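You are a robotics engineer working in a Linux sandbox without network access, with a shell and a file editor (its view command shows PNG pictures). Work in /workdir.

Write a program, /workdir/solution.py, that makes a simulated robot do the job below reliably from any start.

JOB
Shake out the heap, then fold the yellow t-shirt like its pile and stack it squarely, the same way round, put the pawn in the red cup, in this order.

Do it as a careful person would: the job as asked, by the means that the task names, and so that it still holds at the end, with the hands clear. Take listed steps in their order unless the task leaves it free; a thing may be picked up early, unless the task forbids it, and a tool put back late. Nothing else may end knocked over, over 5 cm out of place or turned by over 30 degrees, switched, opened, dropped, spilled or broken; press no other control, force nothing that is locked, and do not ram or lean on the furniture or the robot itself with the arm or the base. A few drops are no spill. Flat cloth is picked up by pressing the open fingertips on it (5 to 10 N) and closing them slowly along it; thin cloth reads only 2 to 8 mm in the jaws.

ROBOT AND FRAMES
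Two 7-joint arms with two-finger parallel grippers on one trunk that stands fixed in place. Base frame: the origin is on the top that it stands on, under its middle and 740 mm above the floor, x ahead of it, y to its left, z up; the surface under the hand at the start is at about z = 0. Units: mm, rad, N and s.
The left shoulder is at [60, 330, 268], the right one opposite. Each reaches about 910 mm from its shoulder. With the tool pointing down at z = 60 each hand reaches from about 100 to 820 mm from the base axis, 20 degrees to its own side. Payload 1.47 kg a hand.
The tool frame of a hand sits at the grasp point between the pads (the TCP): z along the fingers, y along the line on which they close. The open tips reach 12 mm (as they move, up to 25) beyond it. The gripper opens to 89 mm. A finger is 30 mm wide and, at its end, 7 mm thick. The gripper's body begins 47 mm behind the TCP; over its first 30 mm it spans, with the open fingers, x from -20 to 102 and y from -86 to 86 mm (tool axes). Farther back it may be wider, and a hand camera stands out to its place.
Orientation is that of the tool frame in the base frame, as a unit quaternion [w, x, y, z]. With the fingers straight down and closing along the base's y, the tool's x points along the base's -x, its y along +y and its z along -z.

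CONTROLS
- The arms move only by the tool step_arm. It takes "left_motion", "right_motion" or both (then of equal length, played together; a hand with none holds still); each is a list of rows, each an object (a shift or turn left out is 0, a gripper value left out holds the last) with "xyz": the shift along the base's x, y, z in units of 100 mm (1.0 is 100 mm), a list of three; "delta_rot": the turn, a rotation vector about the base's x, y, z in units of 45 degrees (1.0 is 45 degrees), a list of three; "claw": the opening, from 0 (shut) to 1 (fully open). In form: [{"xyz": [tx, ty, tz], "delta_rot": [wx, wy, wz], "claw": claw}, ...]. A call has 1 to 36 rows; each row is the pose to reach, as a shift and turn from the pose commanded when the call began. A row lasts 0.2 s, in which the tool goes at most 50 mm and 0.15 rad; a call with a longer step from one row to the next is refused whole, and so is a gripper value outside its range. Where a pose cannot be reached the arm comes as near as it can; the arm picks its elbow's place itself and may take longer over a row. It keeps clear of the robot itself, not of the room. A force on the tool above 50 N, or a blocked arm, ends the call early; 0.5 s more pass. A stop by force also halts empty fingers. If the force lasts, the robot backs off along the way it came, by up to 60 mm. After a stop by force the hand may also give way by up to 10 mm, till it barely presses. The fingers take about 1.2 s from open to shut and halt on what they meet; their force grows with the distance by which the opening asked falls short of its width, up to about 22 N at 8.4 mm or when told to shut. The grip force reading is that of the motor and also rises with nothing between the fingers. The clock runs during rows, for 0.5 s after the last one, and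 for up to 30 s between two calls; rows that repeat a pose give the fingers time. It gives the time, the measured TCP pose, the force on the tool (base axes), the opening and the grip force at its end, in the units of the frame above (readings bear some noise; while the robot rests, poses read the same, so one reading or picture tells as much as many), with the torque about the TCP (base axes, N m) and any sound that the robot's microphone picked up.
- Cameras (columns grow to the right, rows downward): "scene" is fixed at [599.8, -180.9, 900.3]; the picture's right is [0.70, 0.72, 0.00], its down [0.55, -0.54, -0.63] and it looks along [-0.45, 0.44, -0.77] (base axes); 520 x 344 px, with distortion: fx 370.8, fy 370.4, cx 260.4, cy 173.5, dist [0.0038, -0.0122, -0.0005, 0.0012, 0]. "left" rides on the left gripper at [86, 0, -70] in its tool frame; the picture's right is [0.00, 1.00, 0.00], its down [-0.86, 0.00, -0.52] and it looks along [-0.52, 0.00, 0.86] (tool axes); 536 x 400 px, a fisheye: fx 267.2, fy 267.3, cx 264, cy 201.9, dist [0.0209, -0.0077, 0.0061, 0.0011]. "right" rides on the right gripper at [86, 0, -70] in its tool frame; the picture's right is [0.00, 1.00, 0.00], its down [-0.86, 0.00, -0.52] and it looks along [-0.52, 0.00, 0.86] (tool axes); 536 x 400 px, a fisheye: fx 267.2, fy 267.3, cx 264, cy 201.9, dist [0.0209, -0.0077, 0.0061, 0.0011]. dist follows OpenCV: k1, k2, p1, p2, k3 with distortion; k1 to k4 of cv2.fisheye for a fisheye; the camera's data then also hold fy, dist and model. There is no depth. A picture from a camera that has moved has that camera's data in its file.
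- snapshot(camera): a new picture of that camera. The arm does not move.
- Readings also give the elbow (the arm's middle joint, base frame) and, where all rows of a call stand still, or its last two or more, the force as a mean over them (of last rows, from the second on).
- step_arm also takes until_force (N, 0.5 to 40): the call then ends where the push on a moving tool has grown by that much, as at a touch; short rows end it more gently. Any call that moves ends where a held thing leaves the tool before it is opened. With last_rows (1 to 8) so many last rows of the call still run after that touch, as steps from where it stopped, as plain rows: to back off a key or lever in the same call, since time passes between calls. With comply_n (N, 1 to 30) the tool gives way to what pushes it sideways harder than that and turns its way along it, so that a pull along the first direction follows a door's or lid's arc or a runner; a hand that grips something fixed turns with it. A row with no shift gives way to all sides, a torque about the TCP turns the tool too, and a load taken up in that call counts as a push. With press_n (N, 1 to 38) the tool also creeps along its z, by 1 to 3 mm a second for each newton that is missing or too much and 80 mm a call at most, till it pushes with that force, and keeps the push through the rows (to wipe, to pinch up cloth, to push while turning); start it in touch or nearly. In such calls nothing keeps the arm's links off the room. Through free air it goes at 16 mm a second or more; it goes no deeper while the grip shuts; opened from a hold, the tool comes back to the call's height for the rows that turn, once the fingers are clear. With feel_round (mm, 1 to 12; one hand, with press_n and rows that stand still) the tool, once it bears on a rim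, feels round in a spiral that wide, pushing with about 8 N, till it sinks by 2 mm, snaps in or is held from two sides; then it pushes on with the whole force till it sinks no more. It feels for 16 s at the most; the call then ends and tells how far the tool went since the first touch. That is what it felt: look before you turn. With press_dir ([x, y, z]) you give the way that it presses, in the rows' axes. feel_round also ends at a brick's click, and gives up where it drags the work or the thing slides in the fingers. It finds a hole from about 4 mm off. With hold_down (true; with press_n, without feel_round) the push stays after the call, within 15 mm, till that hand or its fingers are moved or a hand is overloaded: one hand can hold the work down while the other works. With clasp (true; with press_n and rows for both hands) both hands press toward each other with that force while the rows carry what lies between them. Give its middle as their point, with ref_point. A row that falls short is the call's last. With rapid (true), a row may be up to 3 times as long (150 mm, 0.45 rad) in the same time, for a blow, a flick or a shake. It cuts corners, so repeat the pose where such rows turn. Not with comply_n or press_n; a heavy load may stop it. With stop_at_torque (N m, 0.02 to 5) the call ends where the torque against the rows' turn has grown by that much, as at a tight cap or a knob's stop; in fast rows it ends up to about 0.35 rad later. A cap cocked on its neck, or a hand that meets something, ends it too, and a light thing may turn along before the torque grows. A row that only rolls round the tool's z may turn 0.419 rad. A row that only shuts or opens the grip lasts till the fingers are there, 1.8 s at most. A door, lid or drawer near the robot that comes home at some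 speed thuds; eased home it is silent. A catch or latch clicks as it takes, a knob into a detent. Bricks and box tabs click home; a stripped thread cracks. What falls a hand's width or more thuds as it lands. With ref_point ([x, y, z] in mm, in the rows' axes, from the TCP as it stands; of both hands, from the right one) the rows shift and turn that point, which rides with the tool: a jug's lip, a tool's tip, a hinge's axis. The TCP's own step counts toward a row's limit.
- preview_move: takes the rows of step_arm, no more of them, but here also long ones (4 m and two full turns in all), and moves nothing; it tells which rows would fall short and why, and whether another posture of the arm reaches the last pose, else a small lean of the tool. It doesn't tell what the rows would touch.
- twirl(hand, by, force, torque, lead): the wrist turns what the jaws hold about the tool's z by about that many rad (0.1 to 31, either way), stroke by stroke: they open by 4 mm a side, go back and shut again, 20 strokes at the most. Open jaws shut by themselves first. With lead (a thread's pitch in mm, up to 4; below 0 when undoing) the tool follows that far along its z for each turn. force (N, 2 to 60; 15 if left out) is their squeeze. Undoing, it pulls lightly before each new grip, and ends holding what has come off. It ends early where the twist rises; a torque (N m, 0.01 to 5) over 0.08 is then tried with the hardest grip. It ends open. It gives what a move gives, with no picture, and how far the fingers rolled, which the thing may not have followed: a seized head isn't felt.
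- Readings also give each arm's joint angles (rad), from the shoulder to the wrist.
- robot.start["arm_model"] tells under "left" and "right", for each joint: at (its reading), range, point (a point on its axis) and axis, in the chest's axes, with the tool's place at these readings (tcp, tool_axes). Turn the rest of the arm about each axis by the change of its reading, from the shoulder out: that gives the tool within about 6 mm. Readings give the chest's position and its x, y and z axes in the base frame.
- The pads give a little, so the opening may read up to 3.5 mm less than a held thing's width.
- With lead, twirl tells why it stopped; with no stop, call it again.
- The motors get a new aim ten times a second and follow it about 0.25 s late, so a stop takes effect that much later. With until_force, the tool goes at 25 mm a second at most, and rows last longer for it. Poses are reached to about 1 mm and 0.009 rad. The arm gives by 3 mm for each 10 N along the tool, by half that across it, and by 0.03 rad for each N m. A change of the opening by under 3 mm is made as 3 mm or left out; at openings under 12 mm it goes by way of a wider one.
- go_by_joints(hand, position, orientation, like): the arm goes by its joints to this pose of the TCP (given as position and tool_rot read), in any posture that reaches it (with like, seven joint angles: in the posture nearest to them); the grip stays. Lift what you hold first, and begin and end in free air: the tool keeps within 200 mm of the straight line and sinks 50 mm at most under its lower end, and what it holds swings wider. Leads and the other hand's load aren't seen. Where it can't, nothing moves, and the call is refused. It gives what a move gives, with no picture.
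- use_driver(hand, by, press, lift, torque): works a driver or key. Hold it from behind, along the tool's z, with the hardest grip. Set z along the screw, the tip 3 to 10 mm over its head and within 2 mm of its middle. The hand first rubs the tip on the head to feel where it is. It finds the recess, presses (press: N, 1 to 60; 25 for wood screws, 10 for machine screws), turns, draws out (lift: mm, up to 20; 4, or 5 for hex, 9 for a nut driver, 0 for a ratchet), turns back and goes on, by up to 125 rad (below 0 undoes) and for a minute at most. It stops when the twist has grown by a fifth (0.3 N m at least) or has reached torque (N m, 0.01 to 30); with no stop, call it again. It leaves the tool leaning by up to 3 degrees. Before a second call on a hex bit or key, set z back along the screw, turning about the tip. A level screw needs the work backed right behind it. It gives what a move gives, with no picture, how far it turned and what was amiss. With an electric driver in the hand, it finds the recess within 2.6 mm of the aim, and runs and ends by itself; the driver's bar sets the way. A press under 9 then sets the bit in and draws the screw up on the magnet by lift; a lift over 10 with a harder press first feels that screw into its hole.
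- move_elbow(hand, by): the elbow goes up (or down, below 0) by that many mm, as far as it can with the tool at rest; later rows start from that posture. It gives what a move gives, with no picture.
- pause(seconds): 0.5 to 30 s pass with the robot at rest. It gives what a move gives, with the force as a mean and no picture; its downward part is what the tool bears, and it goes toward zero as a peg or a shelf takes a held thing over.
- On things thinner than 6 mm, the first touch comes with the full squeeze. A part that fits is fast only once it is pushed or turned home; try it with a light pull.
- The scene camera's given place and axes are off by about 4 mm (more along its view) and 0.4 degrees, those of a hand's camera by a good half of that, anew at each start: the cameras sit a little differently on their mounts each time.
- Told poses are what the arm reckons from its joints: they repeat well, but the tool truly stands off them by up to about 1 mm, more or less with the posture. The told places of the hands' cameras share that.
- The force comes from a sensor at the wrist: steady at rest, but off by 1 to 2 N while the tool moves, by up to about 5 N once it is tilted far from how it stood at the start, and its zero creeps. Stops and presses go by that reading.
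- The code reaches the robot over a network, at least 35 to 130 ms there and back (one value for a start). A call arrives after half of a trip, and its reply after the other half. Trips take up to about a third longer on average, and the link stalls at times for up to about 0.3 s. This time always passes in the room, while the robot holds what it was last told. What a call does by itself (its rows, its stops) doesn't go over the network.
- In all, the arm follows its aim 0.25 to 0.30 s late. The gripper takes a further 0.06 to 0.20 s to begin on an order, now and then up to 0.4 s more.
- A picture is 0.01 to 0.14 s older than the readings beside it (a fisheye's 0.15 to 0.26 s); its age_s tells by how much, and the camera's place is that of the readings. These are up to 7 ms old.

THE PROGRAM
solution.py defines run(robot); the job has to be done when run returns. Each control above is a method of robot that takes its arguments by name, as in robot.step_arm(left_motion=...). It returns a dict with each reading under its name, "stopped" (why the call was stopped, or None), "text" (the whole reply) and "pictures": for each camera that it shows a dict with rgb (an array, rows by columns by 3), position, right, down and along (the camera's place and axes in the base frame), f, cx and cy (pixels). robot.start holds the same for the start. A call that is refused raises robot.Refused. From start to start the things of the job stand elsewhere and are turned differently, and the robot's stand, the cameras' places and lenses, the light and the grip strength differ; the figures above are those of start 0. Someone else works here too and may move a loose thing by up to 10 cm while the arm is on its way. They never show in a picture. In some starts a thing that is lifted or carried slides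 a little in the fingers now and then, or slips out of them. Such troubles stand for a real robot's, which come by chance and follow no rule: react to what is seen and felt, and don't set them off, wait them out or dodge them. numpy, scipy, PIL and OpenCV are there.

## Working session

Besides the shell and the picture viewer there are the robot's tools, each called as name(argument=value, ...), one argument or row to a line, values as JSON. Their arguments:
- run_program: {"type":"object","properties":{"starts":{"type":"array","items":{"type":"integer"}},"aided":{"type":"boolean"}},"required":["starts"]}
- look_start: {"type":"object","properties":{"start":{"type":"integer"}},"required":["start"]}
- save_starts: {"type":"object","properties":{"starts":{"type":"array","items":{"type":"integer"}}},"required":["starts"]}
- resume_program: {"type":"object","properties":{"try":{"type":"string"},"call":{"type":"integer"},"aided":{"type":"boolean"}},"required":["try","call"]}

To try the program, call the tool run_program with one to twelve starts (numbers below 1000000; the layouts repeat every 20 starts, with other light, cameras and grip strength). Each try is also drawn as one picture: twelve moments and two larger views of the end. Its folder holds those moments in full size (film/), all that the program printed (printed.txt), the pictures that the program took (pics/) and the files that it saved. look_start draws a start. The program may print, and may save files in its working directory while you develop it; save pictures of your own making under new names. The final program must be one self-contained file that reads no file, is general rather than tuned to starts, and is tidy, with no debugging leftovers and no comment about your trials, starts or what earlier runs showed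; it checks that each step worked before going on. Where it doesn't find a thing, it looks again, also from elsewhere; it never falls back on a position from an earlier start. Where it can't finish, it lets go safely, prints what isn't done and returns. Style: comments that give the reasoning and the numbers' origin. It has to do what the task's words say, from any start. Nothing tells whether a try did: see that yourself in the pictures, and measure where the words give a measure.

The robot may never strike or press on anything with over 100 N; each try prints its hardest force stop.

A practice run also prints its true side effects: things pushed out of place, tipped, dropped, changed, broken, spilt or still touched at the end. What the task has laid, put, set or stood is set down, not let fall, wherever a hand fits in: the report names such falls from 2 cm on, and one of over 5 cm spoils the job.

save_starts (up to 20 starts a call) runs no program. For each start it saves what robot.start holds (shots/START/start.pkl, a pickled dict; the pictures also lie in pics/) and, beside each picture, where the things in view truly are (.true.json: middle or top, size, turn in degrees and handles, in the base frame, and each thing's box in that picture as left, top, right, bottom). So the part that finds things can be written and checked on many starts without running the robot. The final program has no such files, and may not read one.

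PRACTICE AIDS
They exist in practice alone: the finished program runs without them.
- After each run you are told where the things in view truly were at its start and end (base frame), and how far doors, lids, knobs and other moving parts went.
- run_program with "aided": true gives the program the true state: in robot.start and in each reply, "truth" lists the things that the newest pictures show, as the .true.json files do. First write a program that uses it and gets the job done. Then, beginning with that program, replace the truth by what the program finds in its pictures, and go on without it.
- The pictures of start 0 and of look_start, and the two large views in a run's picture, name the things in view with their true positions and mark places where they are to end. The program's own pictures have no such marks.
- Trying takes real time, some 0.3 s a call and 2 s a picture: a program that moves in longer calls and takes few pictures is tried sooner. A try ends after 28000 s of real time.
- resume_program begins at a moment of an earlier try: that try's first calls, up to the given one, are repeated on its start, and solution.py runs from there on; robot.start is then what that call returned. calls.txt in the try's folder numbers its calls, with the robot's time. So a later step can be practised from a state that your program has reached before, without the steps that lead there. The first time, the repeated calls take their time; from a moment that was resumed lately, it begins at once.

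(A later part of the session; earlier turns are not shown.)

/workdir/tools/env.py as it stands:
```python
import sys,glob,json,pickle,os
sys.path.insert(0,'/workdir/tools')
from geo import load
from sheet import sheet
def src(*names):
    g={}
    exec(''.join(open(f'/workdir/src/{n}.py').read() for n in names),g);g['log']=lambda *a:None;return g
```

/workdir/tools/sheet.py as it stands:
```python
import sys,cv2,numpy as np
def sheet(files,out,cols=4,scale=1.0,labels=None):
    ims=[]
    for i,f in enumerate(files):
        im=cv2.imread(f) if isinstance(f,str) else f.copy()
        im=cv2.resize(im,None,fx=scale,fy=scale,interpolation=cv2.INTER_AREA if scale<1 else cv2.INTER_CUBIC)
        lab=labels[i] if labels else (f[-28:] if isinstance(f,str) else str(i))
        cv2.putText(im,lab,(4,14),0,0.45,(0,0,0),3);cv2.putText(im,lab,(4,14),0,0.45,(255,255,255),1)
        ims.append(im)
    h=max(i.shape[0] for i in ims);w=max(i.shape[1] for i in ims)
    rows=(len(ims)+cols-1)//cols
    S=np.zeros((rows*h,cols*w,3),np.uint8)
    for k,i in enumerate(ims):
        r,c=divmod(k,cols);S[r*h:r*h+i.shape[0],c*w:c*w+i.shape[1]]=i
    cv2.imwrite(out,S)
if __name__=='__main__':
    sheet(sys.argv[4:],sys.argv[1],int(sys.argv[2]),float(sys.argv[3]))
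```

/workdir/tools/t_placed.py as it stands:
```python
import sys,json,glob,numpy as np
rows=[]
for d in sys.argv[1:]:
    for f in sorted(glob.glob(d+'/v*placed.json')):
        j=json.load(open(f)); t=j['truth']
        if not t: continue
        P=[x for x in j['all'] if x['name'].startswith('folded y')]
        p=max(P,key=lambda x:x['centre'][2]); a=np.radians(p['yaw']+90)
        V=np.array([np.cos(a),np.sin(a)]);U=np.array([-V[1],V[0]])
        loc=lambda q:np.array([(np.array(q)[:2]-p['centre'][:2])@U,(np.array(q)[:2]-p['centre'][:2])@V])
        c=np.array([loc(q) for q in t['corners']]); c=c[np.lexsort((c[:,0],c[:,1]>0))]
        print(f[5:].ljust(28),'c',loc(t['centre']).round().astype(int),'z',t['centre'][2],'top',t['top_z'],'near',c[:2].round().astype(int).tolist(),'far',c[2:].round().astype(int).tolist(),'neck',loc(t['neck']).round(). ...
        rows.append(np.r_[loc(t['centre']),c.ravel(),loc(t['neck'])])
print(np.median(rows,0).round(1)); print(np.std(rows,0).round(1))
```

run_program(
  starts=[240,242,243,245,246,248,251,253,254,256,257,259],
  aided=true,
)

```text
start 240: the program ran to its end; ended at 60 s after 31 calls; force stops 0; side effects: none; picture: runs/035_start240/film.png
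truly, at the start (base frame, mm): yellow t-shirt middle [369.0, 13.0, 35.0], its own corners (two of the hem, then the upper outer ends) [[468.0, 31.0, 2.0], [381.0, 50.0, 2.0], [291.0, 76.0, 6.0], [407.0, -79.0, 1.0]], the middle of its top edge [273.0, -24.0, 8.0], 22% lying open; pawn middle [217.0, 608.0, 23.0], turned -74.0 degrees; red cup middle [342.0, 625.0, 29.0], turned -106.0 degrees; folded yellow t-shirt middle [399.0, 292.0, 30.0], turned -66.0 degrees; folded yellow t-shirt middle [396.0, 287.0, 10.0], turned -69.0 degrees
truly, at the end (base frame, mm): yellow t-shirt middle [369.0, 13.0, 35.0], its own corners (two of the hem, then the upper outer ends) [[468.0, 31.0, 2.0], [381.0, 50.0, 2.0], [291.0, 76.0, 6.0], [407.0, -79.0, 1.0]], the middle of its top edge [273.0, -24.0, 8.0], 22% lying open; pawn middle [342.0, 624.0, 27.0], turned -74.0 degrees; red cup middle [342.0, 625.0, 29.0], turned -106.0 degrees; folded green shorts middle [296.0, -337.0, 23.0], turned -89.0 degrees; reel holder middle [310.0, -500.0, 22.0], turned 0.0 degrees; black cord reel middle [402.0, -580.0, 21.0], turned -90.0 degrees; folded green shorts middle [283.0, -347.0, 7.0], turned -91.0 degrees; red cord reel middle [341.0, -580.0, 21.0], turned -90.0 degrees; folded yellow t-shirt middle [399.0, 292.0, 30.0], turned -66.0 degrees; orange cord reel middle [279.0, -580.0, 21.0], turned -90.0 degrees; green shorts middle [575.0, -591.0, 22.0], its own corners (two of the hem, then the upper outer ends) [[552.0, -647.0, 2.0], [557.0, -538.0, 1.0], [580.0, -544.0, 15.0], [602.0, -552.0, 1.0]], the middle of its top edge [560.0, -505.0, 24.0], 28% lying open; folded yellow t-shirt middle [396.0, 287.0, 10.0], turned -69.0 degrees; white cord reel middle [218.0, -580.0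, 21.0], turned -90.0 degrees
Not done: the yellow t-shirt is not neatly stacked on its pile (a wall is in the way).

start 242: the program ran to its end; ended at 321 s after 164 calls; force stops 0; side effects: none; picture: runs/035_start242/film.png
truly, at the start (base frame, mm): yellow t-shirt middle [321.0, -243.0, 35.0], its own corners (two of the hem, then the upper outer ends) [[222.0, -261.0, 2.0], [309.0, -280.0, 2.0], [399.0, -306.0, 6.0], [283.0, -151.0, 1.0]], the middle of its top edge [417.0, -206.0, 8.0], 23% lying open; pawn middle [201.0, 314.0, 23.0], turned -117.0 degrees; red cup middle [409.0, 218.0, 29.0], turned -91.0 degrees; folded yellow t-shirt middle [230.0, 102.0, 30.0], turned -100.0 degrees; folded yellow t-shirt middle [222.0, 96.0, 10.0], turned -103.0 degrees
truly, at the end (base frame, mm): yellow t-shirt middle [226.0, 99.0, 55.0], its own corners (two of the hem, then the upper outer ends) [[320.0, 97.0, 52.0], [305.0, 47.0, 59.0], [238.0, 39.0, 52.0], [215.0, 121.0, 48.0]], the middle of its top edge [312.0, 65.0, 61.0], 26% lying open; pawn middle [410.0, 222.0, 27.0], turned 172.0 degrees; red cup middle [409.0, 218.0, 29.0], turned -91.0 degrees; folded yellow t-shirt middle [230.0, 102.0, 30.0], turned -100.0 degrees; folded yellow t-shirt middle [222.0, 96.0, 10.0], turned -103.0 degrees

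start 243: the program ran to its end; ended at 264 s after 135 calls; force stops 0; side effects: none; picture: runs/035_start243/film.png
truly, at the start (base frame, mm): yellow t-shirt middle [369.0, -187.0, 35.0], its own corners (two of the hem, then the upper outer ends) [[468.0, -169.0, 2.0], [381.0, -150.0, 2.0], [291.0, -124.0, 6.0], [407.0, -279.0, 1.0]], the middle of its top edge [273.0, -224.0, 8.0], 22% lying open; pawn middle [210.0, 421.0, 23.0], turned -114.0 degrees; red cup middle [336.0, 450.0, 29.0], turned -84.0 degrees; folded yellow t-shirt middle [402.0, 108.0, 30.0], turned -81.0 degrees; folded yellow t-shirt middle [397.0, 104.0, 10.0], turned -84.0 degrees
truly, at the end (base frame, mm): yellow t-shirt middle [549.0, -162.0, 6.0], its own corners (two of the hem, then the upper outer ends) [[380.0, -264.0, 10.0], [599.0, -349.0, 16.0], [468.0, -186.0, 16.0], [441.0, 5.0, 14.0]], the middle of its top edge [626.0, -10.0, 13.0], 65% lying open; pawn middle [330.0, 453.0, 27.0], turned -129.0 degrees; red cup middle [336.0, 450.0, 29.0], turned -84.0 degrees; folded green shorts middle [296.0, -537.0, 23.0], turned -89.0 degrees; folded green shorts middle [283.0, -547.0, 7.0], turned -91.0 degrees; folded yellow t-shirt middle [402.0, 108.0, 30.0], turned -81.0 degrees; folded yellow t-shirt middle [397.0, 104.0, 10.0], turned -84.0 degrees
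Not done: the yellow t-shirt is not neatly stacked on its pile (time).

start 245: the program ran to its end; ended at 323 s after 173 calls; force stops 0; side effects: none; picture: runs/035_start245/film.png
truly, at the start (base frame, mm): yellow t-shirt middle [319.0, -237.0, 35.0], its own corners (two of the hem, then the upper outer ends) [[418.0, -219.0, 2.0], [331.0, -200.0, 2.0], [241.0, -174.0, 6.0], [357.0, -329.0, 1.0]], the middle of its top edge [223.0, -274.0, 8.0], 22% lying open; pawn middle [157.0, 268.0, 23.0], turned -67.0 degrees; red cup middle [321.0, 273.0, 29.0], turned -110.0 degrees; folded yellow t-shirt middle [274.0, 69.0, 30.0], turned -75.0 degrees; folded yellow t-shirt middle [270.0, 64.0, 10.0], turned -78.0 degrees
truly, at the end (base frame, mm): yellow t-shirt middle [259.0, 63.0, 54.0], its own corners (two of the hem, then the upper outer ends) [[323.0, 113.0, 57.0], [355.0, 49.0, 50.0], [289.0, -10.0, 52.0], [268.0, 111.0, 53.0]], the middle of its top edge [358.0, 73.0, 50.0], 27% lying open; pawn middle [317.0, 278.0, 27.0], turned -98.0 degrees; red cup middle [321.0, 272.0, 29.0], turned -110.0 degrees; folded yellow t-shirt middle [274.0, 69.0, 30.0], turned -75.0 degrees; folded yellow t-shirt middle [270.0, 64.0, 10.0], turned -78.0 degrees

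start 246: the program ran to its end; ended at 307 s after 151 calls; force stops 0; side effects: none; picture: runs/035_start246/film.png
truly, at the start (base frame, mm): yellow t-shirt middle [371.0, 7.0, 35.0], its own corners (two of the hem, then the upper outer ends) [[272.0, -11.0, 2.0], [359.0, -30.0, 2.0], [449.0, -56.0, 6.0], [333.0, 99.0, 1.0]], the middle of its top edge [467.0, 44.0, 8.0], 23% lying open; pawn middle [183.0, 604.0, 23.0], turned -109.0 degrees; red cup middle [457.0, 555.0, 29.0], turned -122.0 degrees; folded yellow t-shirt middle [391.0, 278.0, 30.0], turned -68.0 degrees; folded yellow t-shirt middle [387.0, 273.0, 10.0], turned -71.0 degrees
truly, at the end (base frame, mm): yellow t-shirt middle [397.0, 282.0, 54.0], its own corners (two of the hem, then the upper outer ends) [[473.0, 343.0, 56.0], [497.0, 279.0, 54.0], [444.0, 235.0, 53.0], [390.0, 295.0, 46.0]], the middle of its top edge [487.0, 294.0, 58.0], 26% lying open; pawn middle [452.0, 554.0, 27.0], turned -123.0 degrees; red cup middle [457.0, 555.0, 29.0], turned -122.0 degrees; folded yellow t-shirt middle [391.0, 278.0, 30.0], turned -68.0 degrees; folded green shorts middle [296.0, -337.0, 23.0], turned -89.0 degrees; folded yellow t-shirt middle [387.0, 273.0, 10.0], turned -71.0 degrees; reel holder middle [310.0, -500.0, 22.0], turned 0.0 degrees; black cord reel middle [402.0, -580.0, 21.0], turned -90.0 degrees; folded green shorts middle [283.0, -347.0, 7.0], turned -91.0 degrees; red cord reel middle [341.0, -580.0, 21.0], turned -90.0 degrees; orange cord reel middle [279.0, -580.0, 21.0], turned -90.0 degrees; green shorts middle [574.0, -591.0, 22.0], its own corners (two of the hem, then the upper outer ends) [[551.0, -647.0, 2.0], [557.0, -539.0, 1.0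], [580.0, -544.0, 15.0], [602.0, -552.0, 1.0]], the middle of its top edge [559.0, -505.0, 24.0], 28% lying open; white cord reel middle [217.0, -580.0, 21.0], turned -90.0 degrees

start 248: the program ran to its end; ended at 319 s after 172 calls; force stops 0; side effects: none; picture: runs/035_start248/film.png
truly, at the start (base frame, mm): yellow t-shirt middle [319.0, -237.0, 35.0], its own corners (two of the hem, then the upper outer ends) [[418.0, -219.0, 2.0], [331.0, -200.0, 2.0], [241.0, -174.0, 6.0], [357.0, -329.0, 1.0]], the middle of its top edge [223.0, -274.0, 8.0], 22% lying open; pawn middle [161.0, 214.0, 23.0], turned -65.0 degrees; red cup middle [281.0, 384.0, 29.0], turned -64.0 degrees; folded yellow t-shirt middle [257.0, 69.0, 30.0], turned -99.0 degrees; folded yellow t-shirt middle [249.0, 62.0, 10.0], turned -102.0 degrees
truly, at the end (base frame, mm): yellow t-shirt middle [246.0, 65.0, 54.0], its own corners (two of the hem, then the upper outer ends) [[333.0, 67.0, 50.0], [329.0, 16.0, 51.0], [229.0, 13.0, 57.0], [237.0, 73.0, 46.0]], the middle of its top edge [338.0, 37.0, 57.0], 28% lying open; pawn middle [280.0, 383.0, 27.0], turned -95.0 degrees; red cup middle [281.0, 384.0, 29.0], turned -64.0 degrees; folded yellow t-shirt middle [257.0, 69.0, 30.0], turned -99.0 degrees; folded yellow t-shirt middle [249.0, 62.0, 10.0], turned -102.0 degrees

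start 251: the program ran to its end; ended at 293 s after 151 calls; force stops 0; side effects: none; picture: runs/035_start251/film.png
truly, at the start (base frame, mm): yellow t-shirt middle [321.0, -243.0, 35.0], its own corners (two of the hem, then the upper outer ends) [[222.0, -261.0, 2.0], [309.0, -280.0, 2.0], [399.0, -306.0, 6.0], [283.0, -151.0, 1.0]], the middle of its top edge [417.0, -206.0, 8.0], 23% lying open; pawn middle [194.0, 232.0, 23.0], turned -128.0 degrees; red cup middle [344.0, 313.0, 29.0], turned -59.0 degrees; folded yellow t-shirt middle [316.0, 35.0, 30.0], turned -76.0 degrees; folded yellow t-shirt middle [312.0, 30.0, 10.0], turned -79.0 degrees
truly, at the end (base frame, mm): yellow t-shirt middle [313.0, 32.0, 55.0], its own corners (two of the hem, then the upper outer ends) [[394.0, 76.0, 54.0], [413.0, 17.0, 56.0], [358.0, -35.0, 54.0], [296.0, 71.0, 49.0]], the middle of its top edge [401.0, 39.0, 54.0], 27% lying open; pawn middle [341.0, 311.0, 27.0], turned -159.0 degrees; red cup middle [344.0, 313.0, 29.0], turned -59.0 degrees; folded yellow t-shirt middle [316.0, 35.0, 30.0], turned -76.0 degrees; folded yellow t-shirt middle [312.0, 30.0, 10.0], turned -79.0 degrees

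start 253: the program ran to its end; ended at 318 s after 173 calls; force stops 0; side effects: none; picture: runs/035_start253/film.png
truly, at the start (base frame, mm): yellow t-shirt middle [319.0, -237.0, 35.0], its own corners (two of the hem, then the upper outer ends) [[418.0, -219.0, 2.0], [331.0, -200.0, 2.0], [241.0, -174.0, 6.0], [357.0, -329.0, 1.0]], the middle of its top edge [223.0, -274.0, 8.0], 22% lying open; pawn middle [186.0, 369.0, 23.0], turned -70.0 degrees; red cup middle [410.0, 235.0, 29.0], turned -85.0 degrees; folded yellow t-shirt middle [319.0, -10.0, 30.0], turned -64.0 degrees; folded yellow t-shirt middle [316.0, -17.0, 10.0], turned -67.0 degrees
truly, at the end (base frame, mm): yellow t-shirt middle [308.0, -24.0, 54.0], its own corners (two of the hem, then the upper outer ends) [[367.0, 54.0, 54.0], [407.0, -50.0, 60.0], [326.0, -70.0, 61.0], [286.0, 34.0, 49.0]], the middle of its top edge [389.0, 22.0, 59.0], 27% lying open; pawn middle [412.0, 234.0, 27.0], turned -160.0 degrees; red cup middle [410.0, 235.0, 29.0], turned -85.0 degrees; folded yellow t-shirt middle [319.0, -10.0, 30.0], turned -64.0 degrees; folded yellow t-shirt middle [316.0, -17.0, 10.0], turned -67.0 degrees

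start 254: the program ran to its end; ended at 288 s after 154 calls; force stops 0; side effects: none; picture: runs/035_start254/film.png
truly, at the start (base frame, mm): yellow t-shirt middle [321.0, -243.0, 35.0], its own corners (two of the hem, then the upper outer ends) [[222.0, -261.0, 2.0], [309.0, -280.0, 2.0], [399.0, -306.0, 6.0], [283.0, -151.0, 1.0]], the middle of its top edge [417.0, -206.0, 8.0], 23% lying open; pawn middle [154.0, 262.0, 23.0], turned -61.0 degrees; red cup middle [336.0, 358.0, 29.0], turned -69.0 degrees; folded yellow t-shirt middle [321.0, 35.0, 30.0], turned -70.0 degrees; folded yellow t-shirt middle [317.0, 31.0, 10.0], turned -73.0 degrees
truly, at the end (base frame, mm): yellow t-shirt middle [303.0, 27.0, 55.0], its own corners (two of the hem, then the upper outer ends) [[373.0, 91.0, 60.0], [404.0, 16.0, 61.0], [322.0, -14.0, 49.0], [280.0, 58.0, 49.0]], the middle of its top edge [395.0, 47.0, 62.0], 27% lying open; pawn middle [325.0, 368.0, 27.0], turned -90.0 degrees; red cup middle [336.0, 358.0, 29.0], turned -69.0 degrees; folded yellow t-shirt middle [321.0, 35.0, 30.0], turned -70.0 degrees; folded yellow t-shirt middle [317.0, 31.0, 10.0], turned -73.0 degrees

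start 256: the program ran to its end; ended at 297 s after 151 calls; force stops 0; side effects: none; picture: runs/035_start256/film.png
truly, at the start (base frame, mm): yellow t-shirt middle [371.0, 7.0, 35.0], its own corners (two of the hem, then the upper outer ends) [[272.0, -11.0, 2.0], [359.0, -30.0, 2.0], [449.0, -56.0, 6.0], [333.0, 99.0, 1.0]], the middle of its top edge [467.0, 44.0, 8.0], 23% lying open; pawn middle [173.0, 604.0, 23.0], turned -95.0 degrees; red cup middle [342.0, 578.0, 29.0], turned -69.0 degrees; folded yellow t-shirt middle [396.0, 312.0, 30.0], turned -97.0 degrees; folded yellow t-shirt middle [389.0, 305.0, 10.0], turned -100.0 degrees
truly, at the end (base frame, mm): yellow t-shirt middle [389.0, 316.0, 54.0], its own corners (two of the hem, then the upper outer ends) [[481.0, 342.0, 55.0], [472.0, 224.0, 47.0], [394.0, 332.0, 46.0], [374.0, 385.0, 57.0]], the middle of its top edge [480.0, 315.0, 56.0], 30% lying open; pawn middle [344.0, 579.0, 27.0], turned -95.0 degrees; red cup middle [342.0, 578.0, 29.0], turned -69.0 degrees; folded yellow t-shirt middle [397.0, 312.0, 30.0], turned -97.0 degrees; folded yellow t-shirt middle [389.0, 305.0, 10.0], turned -100.0 degrees; folded green shorts middle [296.0, -337.0, 23.0], turned -89.0 degrees; reel holder middle [310.0, -500.0, 22.0], turned 0.0 degrees; black cord reel middle [402.0, -580.0, 21.0], turned -90.0 degrees; folded green shorts middle [283.0, -347.0, 7.0], turned -91.0 degrees; red cord reel middle [341.0, -580.0, 21.0], turned -90.0 degrees; orange cord reel middle [279.0, -580.0, 21.0], turned -90.0 degrees; green shorts middle [574.0, -591.0, 22.0], its own corners (two of the hem, then the upper outer ends) [[551.0, -647.0, 2.0], [557.0, -539.0, 1.0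], [580.0, -544.0, 15.0], [602.0, -552.0, 1.0]], the middle of its top edge [559.0, -505.0, 24.0], 28% lying open; white cord reel middle [217.0, -580.0, 21.0], turned -90.0 degrees

start 257: the program ran to its end; ended at 317 s after 172 calls; force stops 0; side effects: none; picture: runs/035_start257/film.png
truly, at the start (base frame, mm): yellow t-shirt middle [319.0, -237.0, 35.0], its own corners (two of the hem, then the upper outer ends) [[418.0, -219.0, 2.0], [331.0, -200.0, 2.0], [241.0, -174.0, 6.0], [357.0, -329.0, 1.0]], the middle of its top edge [223.0, -274.0, 8.0], 22% lying open; pawn middle [184.0, 282.0, 23.0], turned -122.0 degrees; red cup middle [357.0, 314.0, 29.0], turned -74.0 degrees; folded yellow t-shirt middle [376.0, 67.0, 30.0], turned -63.0 degrees; folded yellow t-shirt middle [373.0, 59.0, 10.0], turned -66.0 degrees
truly, at the end (base frame, mm): yellow t-shirt middle [373.0, 58.0, 54.0], its own corners (two of the hem, then the upper outer ends) [[422.0, 134.0, 54.0], [472.0, 73.0, 50.0], [390.0, 13.0, 63.0], [367.0, 138.0, 52.0]], the middle of its top edge [456.0, 106.0, 49.0], 28% lying open; pawn middle [359.0, 316.0, 27.0], turned -167.0 degrees; red cup middle [358.0, 314.0, 29.0], turned -74.0 degrees; folded yellow t-shirt middle [376.0, 67.0, 30.0], turned -63.0 degrees; folded yellow t-shirt middle [373.0, 59.0, 10.0], turned -66.0 degrees

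start 259: the program ran to its end; ended at 313 s after 167 calls; force stops 0; side effects: none; picture: runs/035_start259/film.png
truly, at the start (base frame, mm): yellow t-shirt middle [321.0, -243.0, 35.0], its own corners (two of the hem, then the upper outer ends) [[222.0, -261.0, 2.0], [309.0, -280.0, 2.0], [399.0, -306.0, 6.0], [283.0, -151.0, 1.0]], the middle of its top edge [417.0, -206.0, 8.0], 23% lying open; pawn middle [171.0, 217.0, 23.0], turned -120.0 degrees; red cup middle [288.0, 240.0, 29.0], turned -97.0 degrees; folded yellow t-shirt middle [330.0, -2.0, 30.0], turned -109.0 degrees; folded yellow t-shirt middle [318.0, -8.0, 10.0], turned -112.0 degrees
truly, at the end (base frame, mm): yellow t-shirt middle [317.0, 3.0, 54.0], its own corners (two of the hem, then the upper outer ends) [[420.0, -3.0, 59.0], [388.0, -64.0, 55.0], [311.0, -40.0, 50.0], [334.0, 36.0, 50.0]], the middle of its top edge [397.0, -33.0, 52.0], 27% lying open; pawn middle [288.0, 240.0, 27.0], turned -132.0 degrees; red cup middle [288.0, 240.0, 29.0], turned -97.0 degrees; folded yellow t-shirt middle [330.0, -2.0, 30.0], turned -109.0 degrees; folded yellow t-shirt middle [318.0, -8.0, 10.0], turned -112.0 degrees
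```

```bash
cd /workdir; for d in runs/035_*; do echo "== $d"; grep -E "^strip|^packet|^placed|SETB|ROOM|^kite h|^wall|^mount|^left beh|^tighten" $d/log.txt | cut -c1-230; done; cat runs/035_start240/log.txt | cut -c1-200 | head -40
```

```text
== runs/035_start240
ROOM left [346, 201, 267, -20, 13, -5] [-296, 130, -334, -121, -150]
SETBACK a wall is in the way
== runs/035_start242
wall 684.0 lane -180.0 1.5
mount right 150 3.05 1.88 24816.0 24792.0
strip [170, 386] half 87.92 [74, 77, 77, 79, 81, 82, 82, 82, 82, 81, 81, 81, 80, 82, 82, 82] [83, 83, 83, 83, 84, 84, 84, 84, 85, 85, 85, 84, 86, 86, 86, 87] neck [5, 369]
packet [555, -181] 2.66 [173, 198] 0.9
packet [517, -157] 48.81 [173, 196] 0.91
left behind -0.0
kite height 70.57 39.24
placed [-89, -93] [90, 92] [-6, -5] -6.51 size [166, 188]
SETBACK the pawn is not where it was seen
== runs/035_start243
wall 730.0 lane -175.0 1.25
mount right 150 1.69 2.96 25224.0 25284.0
SETBACK time
== runs/035_start245
wall 674.0 lane -205.0 2.75
mount right 150 -1.81 3.15 24792.0 24824.0
strip [180, 387] half 88.84 [87, 86, 88, 88, 87, 87, 88, 88, 88, 87, 85, 85, 84, 84, 84, 81] [82, 84, 86, 89, 89, 90, 90, 88, 89, 89, 87, 87, 86, 86, 86, 83] neck [6, 373]
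packet [545, -199] -0.0 [180, 204] 0.88
packet [502, -159] 45.0 [175, 201] 0.9
left behind 2.55
kite height 63.09 34.16
placed [-86, -105] [94, 86] [-4, -8] -2.18 size [166, 189]
== runs/035_start246
wall 730.0 lane -25.0 6.25
mount right 150 1.04 2.36 25112.0 25212.0
strip [184, 386] half 88.86 [89, 89, 89, 89, 89, 89, 87, 87, 87, 87, 85, 87, 87, 85, 87, 87] [87, 89, 89, 91, 91, 93, 93, 91, 91, 89, 89, 87, 87, 87, 87, 87] neck [16, 370]
packet [595, -19] -0.0 [184, 208] 0.88
packet [563, -102] 50.04 [180, 204] 0.91
left behind 6.43
kite height 70.68 39.33
placed [-85, -90] [97, 103] [-5, 13] -6.82 size [166, 189]
== runs/035_start248
wall 678.0 lane -210.0 3.0
mount right 150 -0.55 4.42 25084.0 25084.0
strip [178, 390] half 88.03 [85, 84, 86, 86, 85, 85, 86, 86, 86, 83, 81, 82, 82, 80, 80, 77] [82, 84, 86, 89, 89, 89, 90, 88, 89, 89, 89, 90, 90, 93, 93, 91] neck [1, 369]
packet [557, -206] 2.54 [186, 201] 0.87
packet [506, -158] 45.0 [180, 203] 0.89
left behind 11.58
kite height 69.88 38.7
placed [-89, -99] [89, 89] [-11, -6] -2.87 size [166, 189]
== runs/035_start251
wall 680.0 lane -245.0 4.75
mount right 150 0.7 1.14 25028.0 25032.0
strip [180, 389] half 88.66 [82, 84, 86, 87, 87, 87, 88, 88, 88, 89, 89, 89, 90, 90, 90, 89] [90, 90, 90, 91, 89, 88, 88, 88, 86, 85, 83, 82, 82, 82, 80, 79] neck [6, 368]
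packet [558, -239] -0.76 [190, 204] 0.84
packet [510, -163] 52.35 [182, 201] 0.87
left behind 4.71
kite height 68.08 39.15
placed [-92, -90] [93, 92] [0, 0] -0.6 size [165, 189]
== runs/035_start253
wall 680.0 lane -310.0 18.2
mount right 150 0.17 1.05 24644.0 24684.0
strip [183, 383] half 88.83 [89, 89, 90, 90, 91, 90, 91, 91, 90, 89, 90, 89, 89, 86, 85, 84] [91, 90, 89, 89, 88, 89, 88, 87, 87, 84, 83, 80, 81, 80, 81, 81] neck [5, 367]
packet [546, -310] -8.93 [187, 200] 0.89
packet [508, -231] 38.88 [180, 195] 0.9
left behind 8.26
kite height 70.57 36.77
placed [-96, -107] [84, 86] [-2, -14] 0.71 size [166, 188]
== runs/035_start254
wall 672.0 lane -265.0 5.75
mount right 150 -3.18 -1.18 24416.0 24412.0
strip [178, 382] half 89.11 [88, 88, 88, 88, 89, 89, 87, 85, 85, 86, 86, 84, 86, 86, 86, 87] [88, 88, 86, 86, 86, 87, 87, 87, 87, 85, 82, 82, 82, 82, 82, 80] neck [10, 372]
packet [544, -269] 2.79 [176, 202] 0.89
packet [502, -188] 45.0 [175, 199] 0.9
left behind 13.16
kite height 65.02 33.2
placed [-91, -107] [89, 86] [-6, -14] -5.65 size [165, 188]
== runs/035_start256
wall 726.0 lane -25.0 6.25
mount right 150 -0.62 -0.04 25364.0 25352.0
strip [190, 388] half 88.5 [90, 90, 92, 92, 94, 96, 96, 96, 96, 96, 96, 96, 96, 96, 96, 94] [90, 90, 90, 90, 90, 88, 88, 88, 88, 88, 86, 88, 92, 92, 86, 86] neck [0, 372]
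packet [597, -13] 0.0 [204, 208] 0.87
packet [552, -105] 50.71 [202, 205] 0.88
left behind 11.98
kite height 57.88 34.05
placed [-95, -97] [96, 93] [5, 1] 1.16 size [166, 189]
== runs/035_start257
wall 680.0 lane -240.0 4.5
mount right 150 2.01 2.55 25376.0 25536.0
strip [185, 393] half 89.48 [89, 90, 91, 91, 92, 93, 93, 92, 92, 91, 92, 92, 91, 90, 90, 89] [89, 90, 90, 91, 91, 90, 90, 89, 90, 88, 87, 84, 85, 85, 84, 84] neck [4, 372]
packet [552, -244] -3.73 [185, 209] 0.89
packet [512, -163] 46.74 [179, 208] 0.92
left behind 5.01
kite height 69.75 39.04
placed [-95, -97] [86, 95] [-1, 1] 5.11 size [167, 190]
== runs/035_start259
wall 680.0 lane -295.0 11.15
mount right 150 -0.26 3.04 24476.0 24552.0
strip [168, 385] half 87.76 [78, 80, 80, 81, 81, 82, 84, 84, 86, 85, 83, 85, 85, 84, 84, 84] [84, 84, 83, 83, 83, 82, 82, 80, 80, 79, 77, 75, 74, 72, 70, 70] neck [6, 367]
packet [558, -289] 0.0 [172, 194] 0.9
packet [515, -216] 42.93 [169, 192] 0.9
left behind -0.0
kite height 68.48 37.33
placed [-82, -97] [86, 88] [7, -12] -1.92 size [163, 188]
SETBACK the pawn is not where it was seen
START 3 {'limit': 0, 'slimit': 200, 'pawn': 1}
[1] t=2.0 r=2 survey L[338, 363, 345, 180, 0, 0] F[0, 0, 0] o=88.8 q=[-0.7, -0.7, 0.4, 2.2, 0.2, 1.6, 2.7]  
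[2] t=6.0 r=5 swing R[440, -220, 407, 0, 14, 0] F[0, 0, 0] o=88.8 q=[0.3, -0.4, 0.0, 2.0, -0.1, 1.4, 0.3]  
[3] snap right survey {'own_corners': [[468, 31, 2], [381, 50, 2], [291, 76, 6], [407, -79, 1]], 'neck': [273, -24, 8], 'top_z': 121, 'lies_open': 0.22}
[4] t=10.6 r=14 swing L[570, 334, 470, 0, 30, 0] F[0, 0, 0] o=88.8 q=[-0.1, -0.3, 0.0, 1.8, 0.0, 1.1, -0.0]  
[5] t=13.5 r=17 swing R[269, 120, 268, 0, 14, 0] F[0, 0, -1] o=88.8 q=[1.1, -0.0, 0.1, 1.9, -0.2, 1.2, 1.3]  
[6] snap right pile {'own_corners': [[468, 31, 2], [381, 50, 2], [291, 76, 6], [407, -79, 1]], 'neck': [273, -24, 8], 'top_z': 121, 'lies_open': 0.22}
[7] t=17.4 r=23 swing R[431, -400, 300, 0, 0, 0] F[0, 0, 0] o=88.8 q=[-0.2, -0.3, -0.0, 2.1, -0.0, 1.4, -0.2]  
[8] t=19.4 r=25 swing L[346, 311, 267, -20, 13, -5] F[0, 0, 0] o=88.8 q=[-0.6, -1.0, 0.4, 2.6, 0.5, 1.3, -0.8]  
[9] snap left pile {'own_corners': [[468, 31, 2], [381, 50, 2], [291, 76, 6], [407, -79, 1]], 'neck': [273, -24, 8], 'top_z': 121, 'lies_open': 0.22}
ROOM left [346, 201, 267, -20, 13, -5] [-296, 130, -334, -121, -150]
SETBACK a wall is in the way
[10] t=21.9 r=30 put_down L[347, 311, 268, -20, 13, -5] F[0, 0, 0] o=39.7 q=[-0.6, -1.0, 0.4, 2.6, 0.5, 1.3, -0.8] R[431, -400, 300, 0, 0, 0] F[0, 0, -1] o=40.0 q=[-0.2, -0.3, -0.0, 2.1, -0.0, 1.4, -0
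[11] t=23.6 r=32 rise L[347, 311, 267, -20, 13, -5] F[0, 0, 0] o=88.8 q=[-0.6, -1.0, 0.4, 2.6, 0.5, 1.3, -0.8] R[431, -400, 300, 0, 0, 0] F[0, 0, 0] o=88.3 q=[-0.2, -0.3, -0.0, 2.1, -0.0, 1.4, -0.2]  
[12] t=24.8 r=33 swing L[274, 321, 337, -20, 13, -5] F[0, 0, 0] o=88.8 q=[-0.5, -1.2, 0.2, 2.5, 0.3, 1.6, -0.8]  
[13] snap left things {'own_corners': [[468, 31, 2], [381, 50, 2], [291, 76, 6], [407, -79, 1]], 'neck': [273, -24, 8], 'top_z': 121, 'lies_open': 0.22}
[14] t=27.0 r=37 swing L[229, 593, 337, 0, 14, 0] F[0, 0, 0] o=88.8 q=[-1.1, -0.7, -0.0, 2.3, 0.2, 1.4, -1.2]  
[15] snap left things {'own_corners': [[468, 31, 2], [381, 50, 2], [291, 76, 6], [407, -79, 1]], 'neck': [273, -24, 8], 'top_z': 121, 'lies_open': 0.22}
things (array([218.784, 607.808]), None) [341, 623]
plan 1.39 left [219, 608, 13, 30, 0, 0] [341, 623, 13, 30, 0, 0]
plan 2.29 left [219, 608, 13, 0, 0, 0] [341, 623, 13, 30, 0, 0]
plan 3.18 left [219, 608, 13, 150, 0, 0] [341, 623, 13, 30, 0, 0]
[16] t=30.3 r=44 swing L[400, 325, 200, 0, 0, 0] F[0, 0, 0] o=88.8 q=[0.0, -0.4, 0.0, 2.5, -0.0, 1.1, 0.0]  
[17] preview every row is in reach
[18] t=33.5 r=48 take_pawn L[219, 609, 63, 30, 0, 0] F[0, 0, 0] o=64.0 q=[-0.5, -0.3, -0.6, 2.7, -0.3, 0.7, -0.3]  
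[19] t=36.4 r=50 take_pawn L[219, 607, 13, 30, 0, 0] F[0, 0, 0] o=64.0 q=[-0.4, -0.1, -0.7, 2.8, -0.2, 0.4, -0.4] ey=366 
[20] t=38.0 r=52 take_pawn L[219, 609, 14, 30, 0, 0] F[0, 0, 1] o=24.0 q=[-0.4, -0.1, -0.7, 2.8, -0.1, 0.4, -0.4] ey=367 
[21] t=42.3 r=58 take_pawn L[400, 325, 199, 15, 0, 0] F[0, 0, 0] o=24.0 q=[-0.0, -0.4, 0.0, 2.5, 0.0, 1.1, 0.3]  
[22] t=45.1 r=63 peer_at_cup L[307, 602, 148, 30, 0, 0] F[0, 0, 0] o=24.0 q=[-0.4, -0.3, -0.4, 2.5, -0.2, 0.9, -0.2]  
[23] snap left peer_at_cup {'own_corners': [[468, 31, 2], [381, 50, 2], [291, 76, 6], [407, -79, 1]], 'neck': [273, -24, 8], 'top_z': 121, 'lies_open': 0.22}
peer [341, 623] [343, 625] [('pawn', [305.0, 600.0]), ('red cup', [342.0, 625.0])]
[24] t=47.1 r=68 set_pawn L[342, 626, 93, 30, 0, 0] F[0, 0, 0] o=24.0 q=[-0.3, -0.0, -0.5, 2.4, -0.0, 0.7, -0.3]  
[25] t=51.2 r=74 set_pawn L[344, 625, 18, 30, 0, 0] F[0, 0, 1] o=24.0 q=[-0.4, 0.2, -0.4, 2.5, 0.1, 0.5, -0.4] ey=385 STOP stopped in row 17 (left hand): the force on the tool changed by as much as wa
down 4.5
[26] t=53.7 r=77 set_pawn L[344, 626, 17, 30, 0, 0] F[0, 0, 0] o=33.5 q=[-0.4, 0.2, -0.4, 2.5, 0.2, 0.5, -0.4] ey=385 
[27] t=55.4 r=79 set_pawn L[343, 626, 110, 30, 0, 0] F[0, 0, 0] o=33.5 q=[-0.3, -0.1, -0.5, 2.4, -0.0, 0.8, -0.2]  
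[28] t=57.1 r=81 rise L[343, 626, 110, 30, 0, 0] F[0, 0, 0] o=88.8 q=[-0.3, -0.1, -0.5, 2.4, -0.0, 0.8, -0.2]  
[29] t=58.1 r=82 peer_at_cup L[309, 605, 148, 30, 0, 0] F[0, 0, 0] o=88.8 q=[-0.4, -0.3, -0.4, 2.5, -0.2, 0.9, -0.2]  
[30] snap left peer_at_cup {'own_corners': [[468, 31, 2], [381, 50, 2], [291, 76, 6], [407, -79, 1]], 'neck': [273, -24, 8], 'top_z': 121, 'lies_open': 0.22}
peer [343, 625] [344, 625] [('pawn', [342.0, 624.0]), ('red cup', [342.0, 625.0])]
```

```bash
cd /workdir; python3 tools/onpile.py view/p.png 4 62 $(ls runs/035_*/v*_placed.png | awk -F/ '!s[$2]++'); python3 tools/t_placed.py runs/035_* 2>&1 | tail -14; grep -E "^spread|^rope|^pick|^half|^sleeves" runs/035_start243/log.txt | cut -c1-220
```

```text
035_start251/v129_placed.json c [-2 -4] z 55.0 top 83.0 near [[-85, -78], [92, -81]] far [[-91, 79], [71, 93]] neck [-17  83] 0.27
035_start251/v131_placed.json c [-2 -4] z 55.0 top 83.0 near [[-85, -78], [92, -81]] far [[-91, 79], [71, 93]] neck [-17  83] 0.27
035_start253/v151_placed.json c [ -8 -16] z 54.0 top 83.0 near [[-101, -86], [72, -100]] far [[-77, 81], [84, 69]] neck [-2 77] 0.27
035_start253/v153_placed.json c [ -8 -16] z 54.0 top 83.0 near [[-101, -86], [72, -100]] far [[-77, 81], [84, 69]] neck [-2 77] 0.27
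035_start254/v131_placed.json c [ -1 -20] z 55.0 top 80.0 near [[-87, -99], [88, -97]] far [[-83, 67], [84, 71]] neck [-14  74] 0.27
035_start254/v133_placed.json c [ -1 -20] z 55.0 top 80.0 near [[-87, -99], [88, -97]] far [[-83, 67], [84, 71]] neck [-14  74] 0.27
035_start256/v131_placed.json c [ 3 -8] z 54.0 top 79.0 near [[-94, -80], [87, -97]] far [[-101, 84], [91, 82]] neck [13 82] 0.3
035_start256/v133_placed.json c [ 3 -8] z 54.0 top 79.0 near [[-94, -80], [87, -97]] far [[-101, 84], [91, 82]] neck [13 82] 0.3
035_start257/v149_placed.json c [-7 -7] z 54.0 top 73.0 near [[-102, -79], [76, -92]] far [[-87, 91], [76, 82]] neck [-2 89] 0.28
035_start257/v151_placed.json c [-7 -7] z 54.0 top 73.0 near [[-102, -79], [76, -92]] far [[-87, 91], [76, 82]] neck [-2 89] 0.28
035_start259/v131_placed.json c [  0 -14] z 54.0 top 77.0 near [[-72, -96], [86, -89]] far [[-78, 82], [78, 88]] neck [-7 73] 0.27
035_start259/v133_placed.json c [  0 -14] z 54.0 top 77.0 near [[-72, -96], [86, -89]] far [[-78, 82], [78, 88]] neck [-7 73] 0.27
[ -2.   -9.3 -86.7 -86.7  86.3 -90.8 -87.4  81.5  77.2  82.6 -15.4  82.8]
[ 3.4  7.5  8.7  9.2  6.2  8.8  6.3  7.1  7.1  9.4 10.7  6.5]
spread [] whole [488, -152] -158.96 83.48 173.95 hem area 25236.0 print 28.0
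pick 0 [418, -278] [296, -114] [272, -226]
rope [616, 2] [-29, -96] 419.36
half 227.48
spread ['tips'] whole [508, -43] -80.42 14.95 53.19 hem ([518.0, -349.0], 57, 287, 24.6) area 91308.0 print 660.0
sleeves [376, -114] [638, -428]
half 213.27
spread ['tips', 'tips'] whole [488, -328] 79.6 19.64 80.18 hem ([386.0, -168.0], -5, 279, 11.3) area 82224.0 print 12.0
half 128.0
spread ['tips', 'tips', 'hem'] whole [308, -178] 3.8 6.46 22.15 hem ([325.0, -176.0], 0, 285, 12.2) area 104880.0 print 0.0
half 128.0
spread ['tips', 'hem', 'hem'] whole [305, -179] 4.93 6.51 26.31 hem ([325.0, -178.0], 1, 288, 12.6) area 103740.0 print 0.0
pick 1 [326, -322] [322, -34] [326, -322]
rope [700, -78] [-58, -81] 359.26
half 188.43
```

View /workdir/view/p.png

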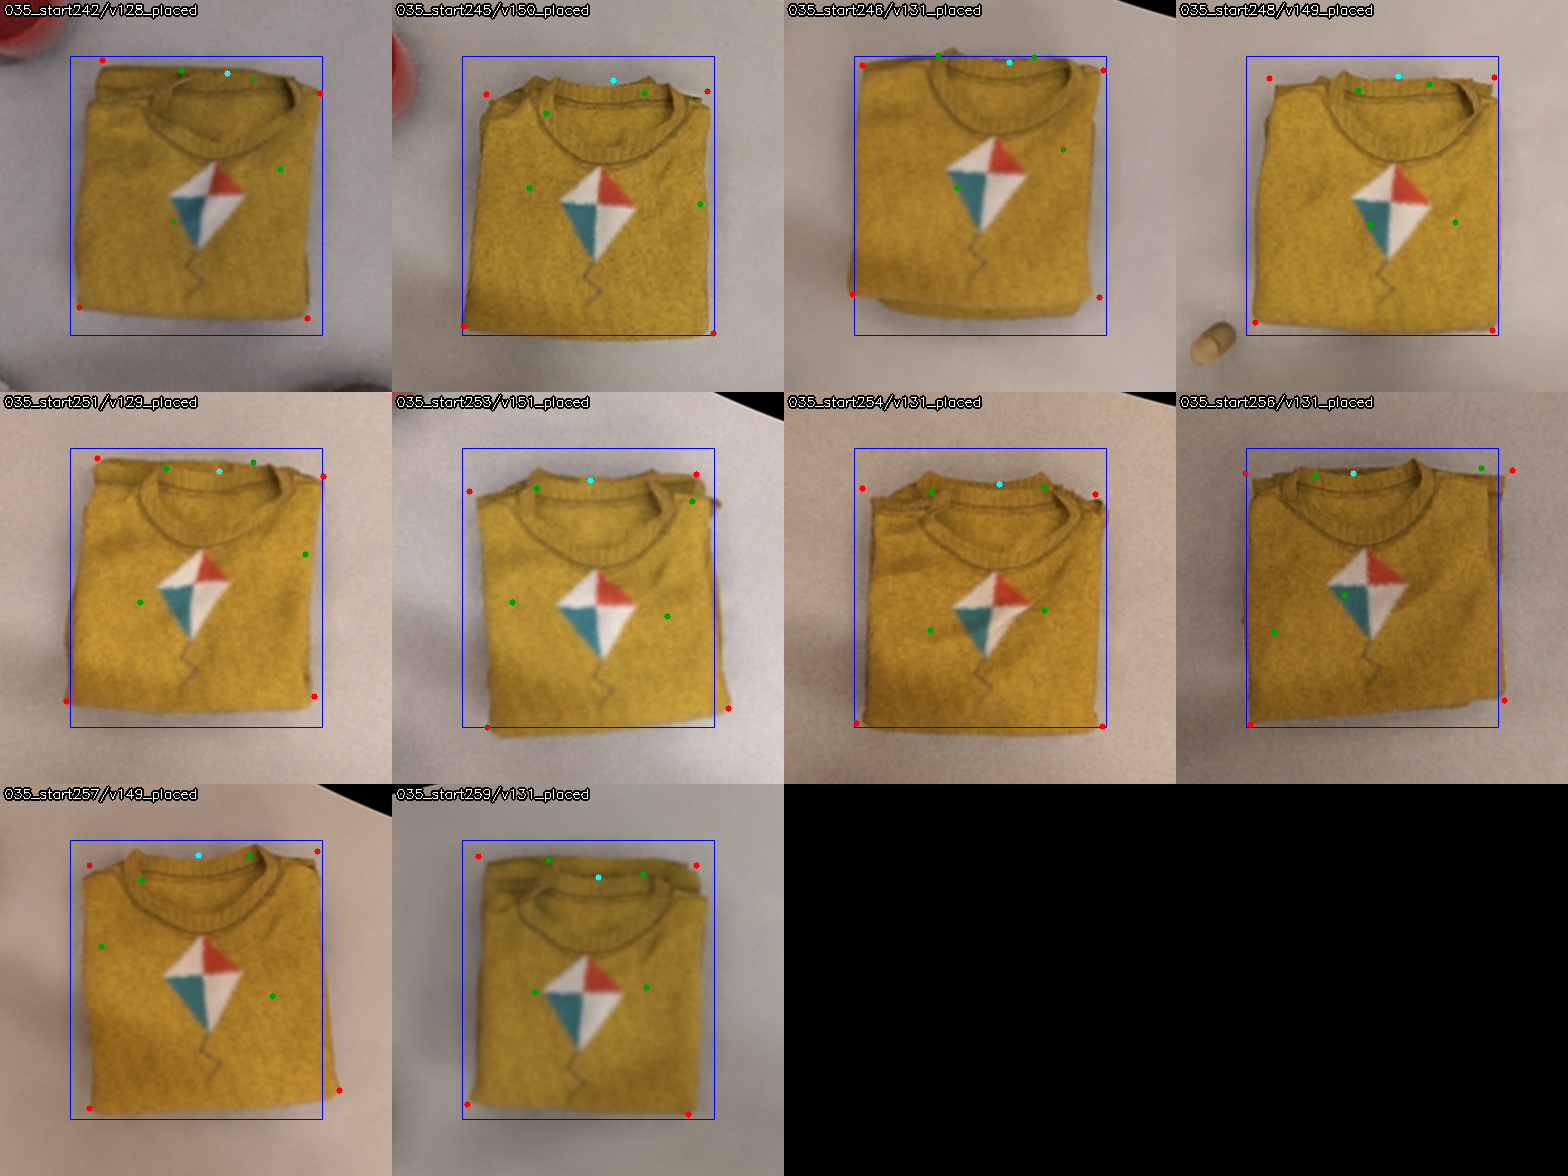

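```bash
cd /workdir; python3 tools/t_placed.py runs/035_* 2>&1 | awk 'NR%2==1' | head -12; ls runs/035_start243/*.png | head -30; cat tools/zoom.py
```

```text
035_start242/v128_placed.json c [-4 -3] z 55.0 top 80.0 near [[-79, -88], [83, -80]] far [[-89, 73], [67, 97]] neck [-22  87] 0.26
035_start245/v150_placed.json c [ -2 -16] z 54.0 top 76.0 near [[-90, -99], [89, -93]] far [[-85, 74], [73, 72]] neck [-18  82] 0.27
035_start246/v131_placed.json c [1 7] z 54.0 top 77.0 near [[-85, -72], [91, -70]] far [[-88, 90], [84, 93]] neck [-21  95] 0.26
035_start248/v149_placed.json c [ -6 -10] z 54.0 top 75.0 near [[-86, -96], [83, -90]] far [[-88, 85], [73, 84]] neck [-19  85] 0.28
035_start251/v129_placed.json c [-2 -4] z 55.0 top 83.0 near [[-85, -78], [92, -81]] far [[-91, 79], [71, 93]] neck [-17  83] 0.27
035_start253/v151_placed.json c [ -8 -16] z 54.0 top 83.0 near [[-101, -86], [72, -100]] far [[-77, 81], [84, 69]] neck [-2 77] 0.27
035_start254/v131_placed.json c [ -1 -20] z 55.0 top 80.0 near [[-87, -99], [88, -97]] far [[-83, 67], [84, 71]] neck [-14  74] 0.27
035_start256/v131_placed.json c [ 3 -8] z 54.0 top 79.0 near [[-94, -80], [87, -97]] far [[-101, 84], [91, 82]] neck [13 82] 0.3
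035_start257/v149_placed.json c [-7 -7] z 54.0 top 73.0 near [[-102, -79], [76, -92]] far [[-87, 91], [76, 82]] neck [-2 89] 0.28
035_start259/v131_placed.json c [  0 -14] z 54.0 top 77.0 near [[-72, -96], [86, -89]] far [[-78, 82], [78, 88]] neck [-7 73] 0.27
[ -2.   -9.3 -86.7 -86.7  86.3 -90.8 -87.4  81.5  77.2  82.6 -15.4  82.8]
runs/035_start243/film.png
runs/035_start243/v002_survey.png
runs/035_start243/v005_pile.png
runs/035_start243/v007_pile.png
runs/035_start243/v009_true_up_camera.png
runs/035_start243/v011_true_up_camera.png
runs/035_start243/v013_true_up_camera.png
runs/035_start243/v015_spread.png
runs/035_start243/v017_spread.png
runs/035_start243/v025_rope.png
runs/035_start243/v043_spread.png
runs/035_start243/v063_spread.png
runs/035_start243/v078_spread.png
runs/035_start243/v093_spread.png
runs/035_start243/v101_rope.png
runs/035_start243/v119_things.png
runs/035_start243/v127_peer_at_cup.png
runs/035_start243/v134_peer_at_cup.png
# zoom.py out cols scale half files... : crops round the picture's yellow middle
import sys,cv2,numpy as np;sys.path.insert(0,'/workdir/tools')
from sheet import sheet
from geo import load
from env import src
g=src('a_motion','b_vision')
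ims=[];h=int(sys.argv[4])
for f in sys.argv[5:]:
    p=load(f);t=p.get('truth');c=g['project'](p,t['centre']).astype(int) if t else np.array([268,120])
    im=cv2.copyMakeBorder(cv2.imread(f),h,h,h,h,0);ims.append(im[c[1]:c[1]+2*h,c[0]:c[0]+2*h])
sheet(ims,sys.argv[1],int(sys.argv[2]),float(sys.argv[3]),[f.replace('runs/','')[:-4] for f in sys.argv[5:]])
```

```bash
cd /workdir; python3 tools/sheet.py view/p.png 3 0.9 runs/035_start243/v043_spread.png runs/035_start243/v063_spread.png runs/035_start243/v078_spread.png runs/035_start243/v093_spread.png runs/035_start256/$(ls runs/035_start256 | grep spread.png | tail -1) runs/035_start246/$(ls runs/035_start246 | grep spread.png | tail -1); cat tools/t_neck.py; cat tools/env.py; cat tools/geo.py | head -30
```

```text
import sys,json,glob,numpy as np
# neck and hem-middle offsets toward the side that the right hand holds, against the outline's corners
def off(f,sign):
    t=json.load(open(f))['truth'];c=np.array(t['corners'])[:,:2];m=c.mean(0);n=np.array(t['neck'][:2])
    k=np.argsort(-(c-m)@(n-m));a,b=c[k[:2]].mean(0),c[k[2:]].mean(0)
    e=[c[k[0]]-c[k[1]],c[k[2]]-c[k[3]]];U=e[0]+e[1]*np.sign(e[0]@e[1]);U/=np.linalg.norm(U)
    V=(a-b)/np.linalg.norm(a-b);U*=np.sign(U@[-V[1],V[0]])*sign
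    return [(n-a)@U,(a-b)@U,np.linalg.norm(e[0]),np.linalg.norm(e[1])]
R=[]
for d in sys.argv[1:]:
    pl=sorted(glob.glob(d+'/v*placed.json'))
    if not pl: continue
    n=int(pl[0].split('/v')[-1][:3]);pk=[f for f in sorted(glob.glob(d+'/v*.json')) if ('packet' in f or 'spun' in f) and n-40<int(f.split('/v')[-1][:3])<n]
    st=[f for f in sorted(glob.glob(d+'/v*strip.json')) if int(f.split('/v')[-1][:3])<n][-1]
    r=np.array([off(st,1),off(pk[0],1),off(pk[-1],1),off(pl[0],-1)]);R.append(r)
    print(d[5:].ljust(13),*[x.round().astype(int).tolist() for x in r])
print('strip | packet | spun | placed: neck off collar end, collar end off fold end, widths');print(np.mean(R,0).round(1));print(np.std(R,0).round(1))
import sys,glob,json,pickle,os
sys.path.insert(0,'/workdir/tools')
from geo import load
from sheet import sheet
def src(*names):
    g={}
    exec(''.join(open(f'/workdir/src/{n}.py').read() for n in names),g);g['log']=lambda *a:None;return g
import json,cv2,numpy as np
def load(fn):
    p=json.load(open(fn[:-4]+'.json'));p={k:(np.array(v) if isinstance(v,list) else v) for k,v in p.items()}
    p['rgb']=cv2.imread(fn)[:,:,::-1].copy();return p
def project(p,X):
    X=np.asarray(X,float);d=X-p['position']
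    x,y,z=d@p['right'],d@p['down'],d@p['along']
    k=p['dist']
    if p['model']=='fisheye':
        r=np.hypot(x,y)+1e-9;t=np.arctan2(r,z);t2=t*t
        s=t*(1+t2*(k[0]+t2*(k[1]+t2*(k[2]+t2*k[3]))))/r
        u,v=x*s,y*s;ok=t<1.25
    else:
        zz=np.maximum(z,1e-3);a,b=x/zz,y/zz;r2=a*a+b*b;g=1+r2*(k[0]+r2*(k[1]+r2*k[4]))
        u=a*g+2*k[2]*a*b+k[3]*(r2+2*a*a);v=b*g+k[2]*(r2+2*b*b)+2*k[3]*a*b;ok=(z>0)&(r2<2)
    return np.stack([np.where(ok,p['f']*u+p['cx'],-1e3),np.where(ok,p['fy']*v+p['cy'],-1e3)],-1)
def ortho(p,x0=-100,x1=900,y0=-800,y1=800,res=2,z=0):
    # up = +x, left = +y
    xs=np.arange(x1,x0,-res);ys=np.arange(y1,y0,-res)
    X,Y=np.meshgrid(xs,ys,indexing='ij')
    uv=project(p,np.stack([X,Y,np.full(X.shape,z)],-1)).astype(np.float32)
    return cv2.remap(p['rgb'],uv[...,0],uv[...,1],cv2.INTER_CUBIC)
def grid(im,x0=-100,x1=900,y0=-800,y1=800,res=2,step=100):
    im=im.copy()
    for x in range(int(np.ceil(x0/step)*step),x1+1,step):
        for y in range(int(np.ceil(y0/step)*step),y1+1,step):
            c=(int((y1-y)/res),int((x1-x)/res));cv2.drawMarker(im,c,(0,0,255),cv2.MARKER_CROSS,5)
        cv2.putText(im,str(x),(0,int((x1-x)/res)+4),0,0.35,(0,0,255))
    for y in range(int(np.ceil(y0/step)*step),y1+1,step): cv2.putText(im,str(y),(int((y1-y)/res)-10,10),0,0.35,(0,0,255))
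    return im
```

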